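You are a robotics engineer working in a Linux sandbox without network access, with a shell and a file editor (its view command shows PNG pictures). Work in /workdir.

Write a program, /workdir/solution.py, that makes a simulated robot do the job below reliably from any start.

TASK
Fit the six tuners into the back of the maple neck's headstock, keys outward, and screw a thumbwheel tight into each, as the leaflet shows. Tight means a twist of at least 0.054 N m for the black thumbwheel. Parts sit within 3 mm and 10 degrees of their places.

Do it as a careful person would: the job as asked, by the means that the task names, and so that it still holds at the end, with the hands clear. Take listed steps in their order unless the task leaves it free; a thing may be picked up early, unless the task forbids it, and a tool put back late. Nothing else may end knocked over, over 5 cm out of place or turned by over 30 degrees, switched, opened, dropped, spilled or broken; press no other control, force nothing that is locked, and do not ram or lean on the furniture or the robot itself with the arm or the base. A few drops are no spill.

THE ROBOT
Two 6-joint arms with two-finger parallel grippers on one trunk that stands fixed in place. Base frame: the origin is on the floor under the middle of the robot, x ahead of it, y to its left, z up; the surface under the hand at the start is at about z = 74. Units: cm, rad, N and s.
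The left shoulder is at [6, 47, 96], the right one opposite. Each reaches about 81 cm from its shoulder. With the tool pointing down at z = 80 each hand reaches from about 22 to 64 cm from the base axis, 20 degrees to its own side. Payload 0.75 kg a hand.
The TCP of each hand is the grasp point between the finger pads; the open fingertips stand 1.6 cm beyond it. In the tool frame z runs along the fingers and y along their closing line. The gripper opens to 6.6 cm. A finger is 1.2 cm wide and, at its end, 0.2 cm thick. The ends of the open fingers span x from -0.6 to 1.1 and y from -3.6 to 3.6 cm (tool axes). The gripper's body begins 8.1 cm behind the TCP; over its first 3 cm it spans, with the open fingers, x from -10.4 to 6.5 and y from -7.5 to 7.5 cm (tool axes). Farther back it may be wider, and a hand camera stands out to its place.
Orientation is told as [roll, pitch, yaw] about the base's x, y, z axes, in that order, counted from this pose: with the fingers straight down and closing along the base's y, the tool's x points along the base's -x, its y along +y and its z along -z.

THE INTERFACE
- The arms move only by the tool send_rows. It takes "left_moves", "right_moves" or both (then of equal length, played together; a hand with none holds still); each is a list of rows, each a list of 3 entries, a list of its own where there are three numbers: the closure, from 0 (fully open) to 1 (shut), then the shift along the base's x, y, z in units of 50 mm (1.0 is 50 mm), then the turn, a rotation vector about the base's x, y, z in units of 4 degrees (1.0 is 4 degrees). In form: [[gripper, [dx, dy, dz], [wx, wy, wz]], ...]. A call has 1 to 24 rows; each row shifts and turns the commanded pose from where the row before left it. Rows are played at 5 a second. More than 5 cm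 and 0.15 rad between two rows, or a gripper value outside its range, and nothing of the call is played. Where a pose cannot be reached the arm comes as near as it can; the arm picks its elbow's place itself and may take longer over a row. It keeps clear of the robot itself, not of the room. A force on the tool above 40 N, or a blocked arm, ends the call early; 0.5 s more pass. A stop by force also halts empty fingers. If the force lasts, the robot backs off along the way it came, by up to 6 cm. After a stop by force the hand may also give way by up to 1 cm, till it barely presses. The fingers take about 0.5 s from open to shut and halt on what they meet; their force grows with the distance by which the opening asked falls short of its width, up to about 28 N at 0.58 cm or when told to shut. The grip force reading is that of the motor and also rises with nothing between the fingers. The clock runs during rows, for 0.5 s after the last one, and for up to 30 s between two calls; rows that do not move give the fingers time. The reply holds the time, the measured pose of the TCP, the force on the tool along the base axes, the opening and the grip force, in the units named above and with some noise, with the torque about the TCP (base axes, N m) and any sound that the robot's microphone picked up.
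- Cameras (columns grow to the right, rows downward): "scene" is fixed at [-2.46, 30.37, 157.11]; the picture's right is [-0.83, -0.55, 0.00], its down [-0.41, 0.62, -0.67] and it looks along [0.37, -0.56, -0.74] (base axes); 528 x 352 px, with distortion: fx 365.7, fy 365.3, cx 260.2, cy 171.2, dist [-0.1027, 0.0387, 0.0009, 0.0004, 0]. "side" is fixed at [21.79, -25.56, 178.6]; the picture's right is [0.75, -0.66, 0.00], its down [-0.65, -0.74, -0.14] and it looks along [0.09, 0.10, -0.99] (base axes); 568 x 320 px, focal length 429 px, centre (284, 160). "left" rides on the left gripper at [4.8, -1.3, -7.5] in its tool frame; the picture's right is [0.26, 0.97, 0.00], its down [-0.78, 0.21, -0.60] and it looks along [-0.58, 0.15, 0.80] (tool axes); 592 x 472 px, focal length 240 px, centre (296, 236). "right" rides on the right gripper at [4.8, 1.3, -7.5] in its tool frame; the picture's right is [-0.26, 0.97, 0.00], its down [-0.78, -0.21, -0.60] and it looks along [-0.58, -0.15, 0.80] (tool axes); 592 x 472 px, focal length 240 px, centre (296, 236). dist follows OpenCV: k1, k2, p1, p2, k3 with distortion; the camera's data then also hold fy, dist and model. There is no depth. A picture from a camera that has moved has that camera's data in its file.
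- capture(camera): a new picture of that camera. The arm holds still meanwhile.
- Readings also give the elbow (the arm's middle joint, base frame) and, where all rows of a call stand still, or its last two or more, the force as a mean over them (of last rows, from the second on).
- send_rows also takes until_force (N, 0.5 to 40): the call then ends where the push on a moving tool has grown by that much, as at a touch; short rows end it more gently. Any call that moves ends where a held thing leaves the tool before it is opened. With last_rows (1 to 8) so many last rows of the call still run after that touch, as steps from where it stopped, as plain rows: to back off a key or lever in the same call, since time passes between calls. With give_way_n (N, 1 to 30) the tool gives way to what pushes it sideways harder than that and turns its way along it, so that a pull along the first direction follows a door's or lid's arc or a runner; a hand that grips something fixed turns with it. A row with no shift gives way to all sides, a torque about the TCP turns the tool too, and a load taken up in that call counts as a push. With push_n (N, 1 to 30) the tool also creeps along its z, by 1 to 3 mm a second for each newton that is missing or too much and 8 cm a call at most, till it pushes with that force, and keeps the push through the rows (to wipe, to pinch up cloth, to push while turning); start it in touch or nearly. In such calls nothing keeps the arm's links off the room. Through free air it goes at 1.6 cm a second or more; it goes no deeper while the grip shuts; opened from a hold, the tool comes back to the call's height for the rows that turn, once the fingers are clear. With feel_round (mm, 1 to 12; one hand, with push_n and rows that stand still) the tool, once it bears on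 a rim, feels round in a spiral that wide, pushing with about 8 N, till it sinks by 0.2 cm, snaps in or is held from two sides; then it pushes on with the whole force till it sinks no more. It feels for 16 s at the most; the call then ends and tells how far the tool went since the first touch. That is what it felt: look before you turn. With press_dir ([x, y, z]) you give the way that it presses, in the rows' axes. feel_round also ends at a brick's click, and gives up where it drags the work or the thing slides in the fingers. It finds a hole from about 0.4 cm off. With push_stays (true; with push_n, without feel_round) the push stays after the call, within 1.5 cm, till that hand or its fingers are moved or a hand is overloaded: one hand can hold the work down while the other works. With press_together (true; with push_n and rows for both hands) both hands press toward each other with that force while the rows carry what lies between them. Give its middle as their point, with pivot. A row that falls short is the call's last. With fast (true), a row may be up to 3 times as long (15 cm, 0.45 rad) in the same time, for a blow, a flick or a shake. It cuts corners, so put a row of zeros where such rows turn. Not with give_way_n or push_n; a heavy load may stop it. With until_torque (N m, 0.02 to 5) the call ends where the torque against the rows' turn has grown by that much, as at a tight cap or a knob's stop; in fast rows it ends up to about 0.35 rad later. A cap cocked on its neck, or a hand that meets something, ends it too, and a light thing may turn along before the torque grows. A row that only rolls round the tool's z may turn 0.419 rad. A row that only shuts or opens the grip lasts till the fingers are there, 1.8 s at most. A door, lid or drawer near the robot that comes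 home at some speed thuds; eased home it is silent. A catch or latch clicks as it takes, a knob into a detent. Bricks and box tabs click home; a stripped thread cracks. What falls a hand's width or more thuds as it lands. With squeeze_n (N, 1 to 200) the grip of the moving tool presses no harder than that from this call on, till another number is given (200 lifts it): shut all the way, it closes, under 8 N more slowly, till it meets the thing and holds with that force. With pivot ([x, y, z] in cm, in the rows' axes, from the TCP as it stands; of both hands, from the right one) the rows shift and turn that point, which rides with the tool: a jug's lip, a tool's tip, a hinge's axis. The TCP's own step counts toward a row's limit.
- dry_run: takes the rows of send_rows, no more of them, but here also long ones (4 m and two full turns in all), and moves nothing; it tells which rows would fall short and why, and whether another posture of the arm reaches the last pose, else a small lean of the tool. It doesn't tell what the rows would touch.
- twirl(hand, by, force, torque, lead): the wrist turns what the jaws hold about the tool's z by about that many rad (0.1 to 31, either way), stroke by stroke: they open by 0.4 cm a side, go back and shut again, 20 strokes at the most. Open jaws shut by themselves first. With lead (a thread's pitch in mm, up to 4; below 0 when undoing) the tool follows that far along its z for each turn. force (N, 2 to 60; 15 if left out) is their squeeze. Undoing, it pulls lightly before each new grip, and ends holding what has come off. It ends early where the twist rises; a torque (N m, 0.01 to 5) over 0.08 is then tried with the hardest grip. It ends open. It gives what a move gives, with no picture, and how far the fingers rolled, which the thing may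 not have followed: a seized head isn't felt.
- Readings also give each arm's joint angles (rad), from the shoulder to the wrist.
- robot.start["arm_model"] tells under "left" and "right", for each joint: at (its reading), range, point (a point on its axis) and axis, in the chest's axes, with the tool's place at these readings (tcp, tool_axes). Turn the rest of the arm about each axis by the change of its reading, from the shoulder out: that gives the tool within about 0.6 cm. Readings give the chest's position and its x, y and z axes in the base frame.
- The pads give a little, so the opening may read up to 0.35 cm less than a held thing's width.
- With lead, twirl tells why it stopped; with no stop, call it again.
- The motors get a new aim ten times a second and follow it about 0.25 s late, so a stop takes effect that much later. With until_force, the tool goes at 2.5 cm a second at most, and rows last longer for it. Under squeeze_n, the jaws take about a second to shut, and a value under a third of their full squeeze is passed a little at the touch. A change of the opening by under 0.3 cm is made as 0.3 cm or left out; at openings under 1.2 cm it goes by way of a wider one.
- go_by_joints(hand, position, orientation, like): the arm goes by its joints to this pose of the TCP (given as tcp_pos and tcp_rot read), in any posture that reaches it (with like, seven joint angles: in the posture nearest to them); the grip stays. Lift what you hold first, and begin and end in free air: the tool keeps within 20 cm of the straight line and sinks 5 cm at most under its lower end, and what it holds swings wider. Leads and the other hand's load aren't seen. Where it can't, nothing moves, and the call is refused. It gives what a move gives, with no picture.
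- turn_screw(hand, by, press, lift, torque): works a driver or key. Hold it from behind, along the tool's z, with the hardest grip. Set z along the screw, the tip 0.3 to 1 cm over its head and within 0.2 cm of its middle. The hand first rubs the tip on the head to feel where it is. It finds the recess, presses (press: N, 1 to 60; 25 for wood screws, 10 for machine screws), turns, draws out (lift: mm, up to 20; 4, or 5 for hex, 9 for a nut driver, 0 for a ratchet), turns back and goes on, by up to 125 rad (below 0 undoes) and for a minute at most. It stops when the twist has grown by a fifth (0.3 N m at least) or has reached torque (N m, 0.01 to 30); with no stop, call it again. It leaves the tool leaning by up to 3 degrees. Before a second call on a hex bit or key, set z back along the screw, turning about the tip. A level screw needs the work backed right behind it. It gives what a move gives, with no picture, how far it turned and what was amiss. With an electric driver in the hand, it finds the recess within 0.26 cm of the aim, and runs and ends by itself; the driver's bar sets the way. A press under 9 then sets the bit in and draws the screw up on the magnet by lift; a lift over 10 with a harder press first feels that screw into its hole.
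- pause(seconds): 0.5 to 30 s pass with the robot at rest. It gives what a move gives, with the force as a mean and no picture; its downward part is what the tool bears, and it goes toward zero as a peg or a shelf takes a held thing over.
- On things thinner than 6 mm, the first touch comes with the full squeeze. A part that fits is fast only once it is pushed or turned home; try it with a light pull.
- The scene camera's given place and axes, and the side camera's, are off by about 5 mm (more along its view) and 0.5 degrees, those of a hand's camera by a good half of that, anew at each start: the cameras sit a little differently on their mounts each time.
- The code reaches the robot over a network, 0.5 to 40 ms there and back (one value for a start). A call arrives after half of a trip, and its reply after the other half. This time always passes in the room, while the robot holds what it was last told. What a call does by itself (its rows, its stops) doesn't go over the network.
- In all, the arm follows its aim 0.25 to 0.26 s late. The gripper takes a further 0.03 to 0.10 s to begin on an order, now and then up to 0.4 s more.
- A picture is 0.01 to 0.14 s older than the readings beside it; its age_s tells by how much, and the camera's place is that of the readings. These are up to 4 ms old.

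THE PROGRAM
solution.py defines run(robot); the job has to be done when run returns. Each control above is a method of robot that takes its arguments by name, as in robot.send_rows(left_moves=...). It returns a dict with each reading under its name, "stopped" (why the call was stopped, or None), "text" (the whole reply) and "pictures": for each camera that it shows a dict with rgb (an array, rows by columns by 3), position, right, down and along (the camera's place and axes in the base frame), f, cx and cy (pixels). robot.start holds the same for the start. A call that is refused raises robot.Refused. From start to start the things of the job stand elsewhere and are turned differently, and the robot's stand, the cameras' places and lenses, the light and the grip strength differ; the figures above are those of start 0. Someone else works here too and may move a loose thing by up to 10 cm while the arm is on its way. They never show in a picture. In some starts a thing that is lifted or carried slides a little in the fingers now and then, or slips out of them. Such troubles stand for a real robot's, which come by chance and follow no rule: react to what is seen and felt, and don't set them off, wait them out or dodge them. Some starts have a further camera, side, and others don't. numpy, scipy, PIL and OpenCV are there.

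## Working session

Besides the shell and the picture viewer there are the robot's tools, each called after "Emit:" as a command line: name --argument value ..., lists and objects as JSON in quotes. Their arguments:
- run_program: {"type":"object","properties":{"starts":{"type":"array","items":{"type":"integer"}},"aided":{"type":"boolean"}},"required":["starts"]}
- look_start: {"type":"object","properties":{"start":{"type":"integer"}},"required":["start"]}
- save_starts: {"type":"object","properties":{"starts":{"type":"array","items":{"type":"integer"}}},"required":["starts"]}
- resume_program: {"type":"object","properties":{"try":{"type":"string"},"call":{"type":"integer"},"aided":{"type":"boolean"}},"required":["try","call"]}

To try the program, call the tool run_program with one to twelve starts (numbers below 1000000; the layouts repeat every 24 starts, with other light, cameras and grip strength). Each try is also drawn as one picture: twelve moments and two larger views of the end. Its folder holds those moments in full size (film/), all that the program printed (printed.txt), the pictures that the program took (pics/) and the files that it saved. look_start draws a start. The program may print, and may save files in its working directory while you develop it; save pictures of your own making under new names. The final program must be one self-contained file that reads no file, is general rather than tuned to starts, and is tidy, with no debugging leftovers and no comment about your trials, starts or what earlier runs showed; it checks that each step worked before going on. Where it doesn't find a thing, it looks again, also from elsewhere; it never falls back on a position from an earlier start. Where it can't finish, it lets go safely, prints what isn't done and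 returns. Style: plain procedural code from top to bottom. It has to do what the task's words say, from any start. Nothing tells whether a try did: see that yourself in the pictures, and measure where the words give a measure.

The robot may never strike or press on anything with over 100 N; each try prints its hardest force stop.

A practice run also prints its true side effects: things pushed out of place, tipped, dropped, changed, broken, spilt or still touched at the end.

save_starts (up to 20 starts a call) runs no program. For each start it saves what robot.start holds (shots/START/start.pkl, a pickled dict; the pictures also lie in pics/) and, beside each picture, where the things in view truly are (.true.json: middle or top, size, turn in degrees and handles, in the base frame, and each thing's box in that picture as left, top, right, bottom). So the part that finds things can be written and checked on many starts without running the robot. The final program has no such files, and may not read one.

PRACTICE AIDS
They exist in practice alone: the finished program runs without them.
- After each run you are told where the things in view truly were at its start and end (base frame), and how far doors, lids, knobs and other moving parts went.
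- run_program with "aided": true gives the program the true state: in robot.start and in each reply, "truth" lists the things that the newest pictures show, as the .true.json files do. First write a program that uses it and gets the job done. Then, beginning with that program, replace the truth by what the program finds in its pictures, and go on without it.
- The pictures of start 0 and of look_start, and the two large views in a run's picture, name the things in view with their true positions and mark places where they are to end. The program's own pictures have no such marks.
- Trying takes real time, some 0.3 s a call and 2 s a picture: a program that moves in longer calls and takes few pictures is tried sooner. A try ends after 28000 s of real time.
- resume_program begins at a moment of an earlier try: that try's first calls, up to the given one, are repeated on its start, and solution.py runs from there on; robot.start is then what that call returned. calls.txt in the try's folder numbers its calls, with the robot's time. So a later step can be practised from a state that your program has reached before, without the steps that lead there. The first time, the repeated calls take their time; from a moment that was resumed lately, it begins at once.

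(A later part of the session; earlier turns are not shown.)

```bash
cd /workdir; cat src/z_dev.py; cat src/x3.py; cat src/x7.py; cat t51.py; cat rs.py; cat off.py; cat t42.py; cat t53.py
```

```text
# ---- dev
import pickle,time,base64,zlib
np.set_printoptions(precision=2,suppress=True,linewidth=200)
LOG=[];TAG=[''];G=SimpleNamespace(arm=None,bench=None,d=np.zeros(3),n=0)
_snap=snap;_play=play
class Proxy:
    def __init__(s,r): s.r=r;s.start=r.start;s.Refused=r.Refused;s.truth=r.start.get('truth') or []
    def __getattr__(s,k):
        f=getattr(s.r,k)
        def call(**a):
            c=f(**a);G.n+=1;s.truth=c.get('truth') or []
            if k=='capture': s.raw=c['pictures'][a['camera']]
            return c
        return call
def state(arm): return pickle.loads(pickle.dumps({k:v for k,v in vars(arm).items() if k not in('robot','reading')}))
def bstate():
    if G.bench is None: return None
    def cl(x):
        if isinstance(x,list): return [cl(y) for y in x]
        if isinstance(x,SimpleNamespace): return SimpleNamespace(**{k:cl(v) for k,v in vars(x).items() if k!='views'})
        return x.copy() if isinstance(x,np.ndarray) else x
    return cl(G.bench)
def snap(arm):
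    v=_snap(arm);d={k:x for k,x in vars(v).items() if k not in('rgb','tone','free','corners')}
    pic=dict(arm.robot.raw);pic['rgb']=cv2.imencode('.png',pic['rgb'])[1]
    LOG.append(dict(kind='pic',tag=TAG[0],view=d,pic=pic,truth=arm.robot.truth,arm=state(arm),t=arm.reading['time'],n=G.n,bench=bstate()));return v
def play(arm,aims,opening=None,**o):
    r=_play(arm,aims,opening,**o)
    x=[l for l in arm.reading['text'].split('\n') if not l.startswith(('left','right','chest','time'))]
    if x: print('!!',arm.reading['time'],x)
    LOG.append(dict(kind='go',tag=TAG[0],arm=state(arm),t=arm.reading['time'],n=G.n,truth=arm.robot.truth,rd={k:v for k,v in arm.reading.items() if k.startswith('right')}));return r
def dump(): pickle.dump(LOG,open('log.pkl','wb'))
def desc(R): return f"h{np.degrees(np.arctan2(R[1,2],R[0,2])):.0f} l{np.degrees(np.arccos(-R[2,2])):.0f}{' flip' if R[2,0]>.05 else ''} s{np.degrees(np.arcsin(R[2,1])):.0f}"
def centre(p): return p.point+(p.rot@[-.4,1.45*(1 if p.kind=='treble' else -1),-.6] if p.kind!='wheel' else 0)
def tr(p):
    T=[t for t in G.arm.robot.truth if t['name'].startswith({'wheel':'black'}.get(p.kind,p.kind))]
    if not T: return ''
    t=min(T,key=lambda t:np.linalg.norm(t['centre']-centre(p)+G.d));return f" |true{np.array(t['centre'])+G.d-centre(p)} y{t['yaw']:.0f} t{t['tilt']}"
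def pd(p,t=True):
    if p is None: return 'None'
    return f"{p.kind[0]}{'*' if p.sunk else ''}{p.point} y{np.degrees(np.arctan2(p.rot[1,0],p.rot[0,0])):.0f} t{np.degrees(np.arccos(np.clip(p.rot[2,2],-1,1))):.0f} s{p.score:.2f}"+(f" hole{p.hole}" if hasattr(p,'hole') else '')+(tr(p) if t else '')
def wrap(name,show,tag=True):
    if name not in globals(): return
    f=globals()[name]
    def g(*a,**k):
        old=TAG[0]
        if tag: TAG[0]=name
        t=time.process_time();r=f(*a,**k);TAG[0]=old
        s=show(r,*a)
        if s is not None: print(f"[{G.n} {G.arm.reading['time']:.0f}s c{time.process_time()-t:.0f}] {name}: {s}",flush=True)
        return r
    globals()[name]=g
def sh_head(r,arm):
    n=[t for t in arm.robot.start.get('truth') or [] if 'neck' in t['name']]
    if n and r: G.d=np.r_[r.point[:2]-np.array(n[0]['centre'][:2])-[0,24.2],0]
    return r and f"{r.point} yaw {np.degrees(turn_vector(r.rot)[2]):.1f} d{G.d} err{arm.joint_error*1000}"
def sh_hold(r,arm):
    p=held_part(arm);return f"{r} open{arm.opening} at{(p.point-arm.point)@arm.rot} hold{arm.held.point} z{arm.held.rot[:,2]} {pd(p)}"
wrap('find_headstock',sh_head)
wrap('survey',lambda r,arm,b:f"{[x[[0,1,6]].round(1).tolist() for x in b.blocks]}"+''.join('\n     '+pd(p) for p in b.loose))
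wrap('inspect',lambda r,arm,b,p:f"{pd(r)} n={len(b.loose)}")
wrap('take',lambda r,arm,b,p,pose,hold:f"{r} w{hold.width} {desc(hand_at(pose,hold)[1])} open{arm.opening} "+(pd(held_part(arm)) if arm.held else ''))
wrap('still_there',lambda r,p,v:(lambda s:f"{r} {s:.2f}" if s<.6 else None)(fit_part(p,[v],(0.1, 0.1, 0.1, 0.05, 0.05, 0.05)).score),False)
wrap('check_hold',sh_hold)
wrap('carry',lambda r,arm,*a:pd(r,False)+' '+desc(arm.rot))
wrap('lower',lambda r,arm,t:f"{r:.2f} off{held_part(arm).point-t.point} {pd(held_part(arm))}")
wrap('let_go',lambda r,*a:None)
wrap('stroke',lambda r,*a:None if r else 'FAILED')
wrap('plan_strokes',lambda r,*a:r and f"l{np.degrees(np.arccos(-r[0].rot[2,2])):.0f} {r[1][[0,-1]]}" or 'NONE')
wrap('review',lambda r,arm,b,h:f"{h} head{b.head.point[:2]} true{[(np.array(t['centre'])+G.d+[0,24.2,1])[:2] for t in arm.robot.truth if 'neck' in t['name']][:1]} n={len(b.loose)} {pd(b.tuners[h])}"+(f"\n        {pd(b.wheels[h])}" if b.wheels[h] else ''))
def mark(r,arm,b,*a):
    LOG.append(dict(kind='mark',n=G.n,arm=state(arm),bench=bstate(),d=G.d));return f"MARK {''.join(str(sum(bool(x[h]) for x in(b.tuners,b.wheels,b.tight))) for h in range(6))}"
wrap('next_step',mark)
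def resume(robot,blob):
    e=pickle.loads(zlib.decompress(base64.b64decode(blob)));G.n=e['n'];G.d=e['d']
    arm=SimpleNamespace(robot=robot,**e['arm']);arm.reading=robot.start;note_reading(arm,robot.start);G.arm=arm;G.bench=e['bench'];return arm,e['bench']
def begin(robot):
    arm=G.arm=take_arm(robot)
    head=find_headstock(arm)
    bench=G.bench=SimpleNamespace(head=head,blocks=[],loose=[],tuners=[None]*6,wheels=[None]*6,surveys=0,tight=[False]*6)
    survey(arm,bench);print(mark(0,arm,bench),G.n);return arm,bench
def run(robot):
    robot=Proxy(robot)
    try:
        arm,bench=resume(robot,BLOB) if 'BLOB' in globals() else begin(robot)
        for _ in range(globals().get('STEPS',40)):
            if not next_step(arm,bench): break
        print('END',mark(0,arm,bench),arm.reading['time'])
    finally: dump()
def run(robot):
    robot=Proxy(robot);arm=G.arm=take_arm(robot);np.set_printoptions(precision=1)
    def err(p,r): return np.r_[(arm.point-p)*10,np.degrees(np.linalg.norm(turn_vector(r@arm.rot.T)))]
    out=open('o.txt','w')
    for k,(p,l,sw) in enumerate((([57,-5,84],35,-35),([51,-5,84],25,40),([42,-5,84],10,0),([30,-25,84],15,0),([30,-42,84],30,20))):
        p=np.array(p,float);rot=leaning(bearing(arm,p)+sw,l);E=[]
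        for rep in range(3):
            travel(arm,p+[0,3,9],leaning(bearing(arm,p),30));travel(arm,p+3*UP,rot);e=[err(p+3*UP,rot)]
            glide(arm,p+1.2*UP,rot);e.append(err(p+1.2*UP,rot))
            n=G.n;settle(arm,p+1.2*UP,rot,.08,.3);e.append(err(p+1.2*UP,rot));n1=G.n-n
            glide(arm,p,rot);e.append(err(p,rot))
            n=G.n;settle(arm,p,rot);e.append(err(p,rot));n2=G.n-n
            glide(arm,p+2*UP,rot);e.append(err(p+2*UP,rot))
            print(k,n1,n2,*e,file=out)
from off import *
import json,glob
np.set_printoptions(precision=1)
def desc(R): return f"h{np.degrees(np.arctan2(R[1,2],R[0,2])):.0f}l{np.degrees(np.arccos(-R[2,2])):.0f}{'F' if R[2,0]>.05 else ''}"
def truth(s):
    T={}
    for f in glob.glob(f'shots/{s}/pics/*.true.json'):
        for t in json.load(open(f))['things']: T[t['name'],tuple(t['centre'])]=t
    return list(T.values())
def bench_of(s):
    T=truth(s);n=[t for t in T if 'neck' in t['name']][0]
    b=SimpleNamespace(head=SimpleNamespace(point=np.r_[np.add(n['centre'][:2],[0,24.2]),FACE_Z],rot=np.eye(3)),blocks=[],loose=[],tuners=[None]*6,wheels=[None]*6,setbacks=0,luck=np.random.default_rng(0))
    for t in T:
        nm=t['name'];c=np.array(t['centre']);yaw=np.radians(t['yaw'])
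        if nm.endswith('block'): k=int(nm.startswith('thumb'));b.blocks.append(prism(c,BLOCKS[k][1],BLOCKS[k][0],yaw))
        elif 'side tuner' in nm or nm.startswith('black thumb'):
            kind={'t':'treble','b':'bass'}[nm[0]] if 'tuner' in nm else 'wheel';off=np.array([-.4,1.45*(1 if kind=='treble' else -1),-.6])*(kind!='wheel')
            if t['tilt']<10 and c[2]>75.2: R=about_z(yaw);b.loose.append(new_part(kind,c-R@off,R,True,1));continue
            O=[resting(kind,u,TABLE_Z) for u in RESTS[kind]]
            p=min(O,key=lambda p:abs((p.point+p.rot@off)[2]-c[2])+abs(np.degrees(np.arccos(p.rot[2,2]))-t['tilt'])/30)
            R=about_z(yaw-np.arctan2(p.rot[1,0],p.rot[0,0]))@p.rot;b.loose.append(new_part(kind,np.r_[(c-R@off)[:2],p.point[2]],R,False,1))
    return b
if __name__=='__main__':
  arm=mkarm(load('023_start4')[0]);arm.joint_error=np.zeros(6)
  for s in eval(sys.argv[1]):
    b=bench_of(s);o=[];t0=time.time()
    for it in range(22):
        empty=[h for h in range(6) if b.tuners[h] is None]
        if empty: kind=KINDS[empty[0]//3];goals=[tuner_seat(b,h) for h in empty if KINDS[h//3]==kind]
        else:
            hs=[h for h in (2,1,0,5,4,3) if b.wheels[h] is None]
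            if not hs: break
            kind='wheel';goals=wheel_seats(b,hs[0])
        part=pick_part(arm,b,kind,goals)
        if part is None: o.append(f'NONE {kind} {[p.point for p in b.loose if p.kind==kind]}');break
        pose,hold,tg,c=plan_take(arm,b,part,goals);b.loose=[p for p in b.loose if p is not part]
        o.append(f"{kind[0]}{'' if part.sunk else '_'}{hold.width}/{c:.0f}>{tg.hole if tg.sunk else 'S'}"+(f"({desc(hand_at(pose,hold)[1])},{desc(hand_at(tg,hold)[1])})" if c>9 else ''))
        if not tg.sunk: tg.score=1;b.loose.append(tg)
        elif kind!='wheel':
            b.tuners[tg.hole]=tg
        else:
            b.wheels[tg.hole]=new_part('wheel',tg.point-.3*UP,np.eye(3),True)
            if len(sys.argv)>2:
                r=plan_strokes(arm,b,tg.hole);o[-1]+=f"[{r and (round(np.degrees(np.arccos(-r[0].rot[2,2]))),round(r[1][0]-r[1][-1]))}]"
    print(s,f'{time.time()-t0:.0f}s',' '.join(o),flush=True)
# rs.py run call exp : dev build that resumes from a mark or any logged call
import sys,pickle,zlib,base64,os,sol
L=pickle.load(open(f'runs/{sys.argv[1]}/log.pkl','rb'));M=[e for e in L if e['kind']=='mark'];n=int(sys.argv[2])
e=[e for e in M if e['n']==n]
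if e: e=e[0]
else:
    print([e['n'] for e in M])
    e=dict(n=n,arm=[e for e in L if e['n']==n][-1]['arm'],bench=[e for e in L if e['n']<=n and e.get('bench')][-1]['bench'],d=M[0]['d'])
os.system(f'./b.sh {sys.argv[3]}')
open('solution.py','a').write('\nBLOB=%r\n'%base64.b64encode(zlib.compress(pickle.dumps(e))))
import pickle,sys,copy,time
from sol import *
import sol
np.set_printoptions(precision=3,suppress=True,linewidth=200)
def load(run): return pickle.load(open('runs/'+run+'/log.pkl','rb'))
def mkarm(e): return SimpleNamespace(**copy.deepcopy(e['arm']))
def mkview(e,arm=None):
    if e['pic']['rgb'].ndim<3: e=dict(e,pic=dict(e['pic'],rgb=cv2.imdecode(e['pic']['rgb'],1)))
    if arm is None: arm=mkarm(e)
    v=SimpleNamespace(**copy.deepcopy(e['view']));v.rgb=cv2.GaussianBlur(e['pic']['rgb'].astype(np.float32),(0,0),0.6);v.tone=np.log(v.rgb+25);v.corners=None;v.raw=e['pic']['rgb'];v.truth=e['truth'];v.tag=e['tag']
    if arm is not None: place_view(arm,v)
    return v
def pics(L,*tags): return [e for e in L if e['kind']=='pic' and (not tags or e['tag'].startswith(tags))]
def grid(ims,cols,f='v/a.png'):
    h=max(i.shape[0] for i in ims);w=max(i.shape[1] for i in ims)
    M=np.zeros(((len(ims)+cols-1)//cols*h,cols*w,3),np.uint8)
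    for k,i in enumerate(ims): M[k//cols*h:k//cols*h+i.shape[0],k%cols*w:k%cols*w+i.shape[1]]=i
    cv2.imwrite(f,M)
def bgr(v,gam=1): return np.ascontiguousarray((255*(v.raw[:,:,::-1]/255.)**gam).astype(np.uint8))
def label(im,t): cv2.putText(im,str(t),(3,14),0,0.5,(0,255,255),1);return im
def crop(v,centre,items=(),half=45,sc=4,gam=.7,pts=()):
    cen=project(v,np.array(centre,float)).round().astype(int)
    im=cv2.getRectSubPix(bgr(v,gam),(2*half+1,2*half+1),(float(cen[0]),float(cen[1])))
    im=cv2.resize(im,None,fx=sc,fy=sc,interpolation=cv2.INTER_CUBIC)
    for X in items:
        P=(project(v,X)-cen+half+.5)*sc-.5
        cv2.polylines(im,[np.int32(cv2.convexHull(np.float32(P))*8)],True,(0,0,255),1,cv2.LINE_AA,3)
    for X in pts:
        for p in ((project(v,X)-cen+half+.5)*sc-.5).reshape(-1,2): cv2.circle(im,tuple(int(a) for a in p.round()),1,(0,0,255),-1)
    return im

def calibrated(L):
    P=pics(L,'head','find');arm=mkarm(P[-1]);arm.reading=None
    V=[mkview(e,arm) for e in P];obs=[(v,camera_over_headstock(v)) for v in V]
    nr=sol.note_reading;sol.note_reading=lambda *a:0
    head=calibrate(arm,[o for o in obs if o[1] is not None]);sol.note_reading=nr
    return arm,head
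def cached(run):
    import os
    L=load(run);f=f'runs/{run}/cal.pkl'
    if not os.path.exists(f): pickle.dump(calibrated(L),open(f,'wb'))
    return (L,)+pickle.load(open(f,'rb'))
from off import *
L=load(sys.argv[1]);a,b=int(sys.argv[2]),int(sys.argv[3]);prev=None
for e in L:
    if e['kind']=='go' and a<=e['n']<=b:
        A=mkarm(e);s=''
        if A.held is not None:
            p=held_part(A);c=p.point+(p.rot@[-.4,1.45*(1 if p.kind=='treble' else -1),-.6] if p.kind!='wheel' else 0);last=c
            s=f"part{p.point.round(2)} r{np.degrees(turn_vector(p.rot@about_z(np.pi/2))).round(0)}"
        else: c=A.point
        t=min(e['truth'],key=lambda t:np.linalg.norm(t['centre']-c))
        print(e['n'],e['tag'][:5],s or A.point.round(2),'dq',((A.q-prev.q)*1000).round() if prev else '','lead',((A.aim-A.q-JOINT_SAG)*1000).round(),'o',A.opening,t['centre'],t['yaw'],t['tilt']);prev=A
from t51 import *
arm=mkarm(load('023_start4')[0]);arm.joint_error=np.zeros(6)
np.set_printoptions(precision=2)
def det(part,hold,gap,P):
    p,R=hand_at(part,hold);H=p+(HAND_POINTS+((hold.width+gap)/2*HAND_SIDES)[:,None]*[0,1,0])@R.T
    ab=H[:,2:]-P[:,-1];sd=beside(P,H);g=np.hypot(np.maximum(sd,0),np.maximum(ab,0))+np.minimum(np.maximum(sd,ab),0)-(0.1+.035*np.linalg.norm(HAND_POINTS,axis=1))[:,None]
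    i,j=np.unravel_index(g.argmin(),g.shape);r=min(room(arm,p,R),room(arm,p+6*UP,R))
    return min(r,1)+3*min(g.min(),.2),f"w{hold.width} {desc(R)} s{R[2,1]:.2f} room{r:.2f} gap{g.min():.2f} pt{HAND_POINTS[i].round(1)} pr{P[j][[0,1,6]].round(1)}"
def best(part,P,gap,n=4,G=None):
    o=sorted(((*det(part,g,gap,P),g) for g in G or GRIPS[part.kind] if hand_at(part,g)[1][2,2]<-.3),key=lambda x:-x[0])[:n]
    for x in o: print('    ',x[1])
    return [x[2] for x in o]
if __name__=='__main__':
  b=bench_of(14);p=[p for p in b.loose if p.kind=='treble' and p.point[1]>0][0];print(14,p.point);best(p,obstacles(b,p),TAKE_GAP,7)
  for s in (2,7):
    b=bench_of(s);b.head.point[1]-=2
    for h in (2,5):
        print(s,h);G=best(tuner_seat(b,h),obstacles(b),RELEASE_GAP,3)
        for p in b.loose:
            if p.kind==KINDS[h//3] and p.sunk: print('  take',p.point);best(p,obstacles(b,p),TAKE_GAP,2,G)
```

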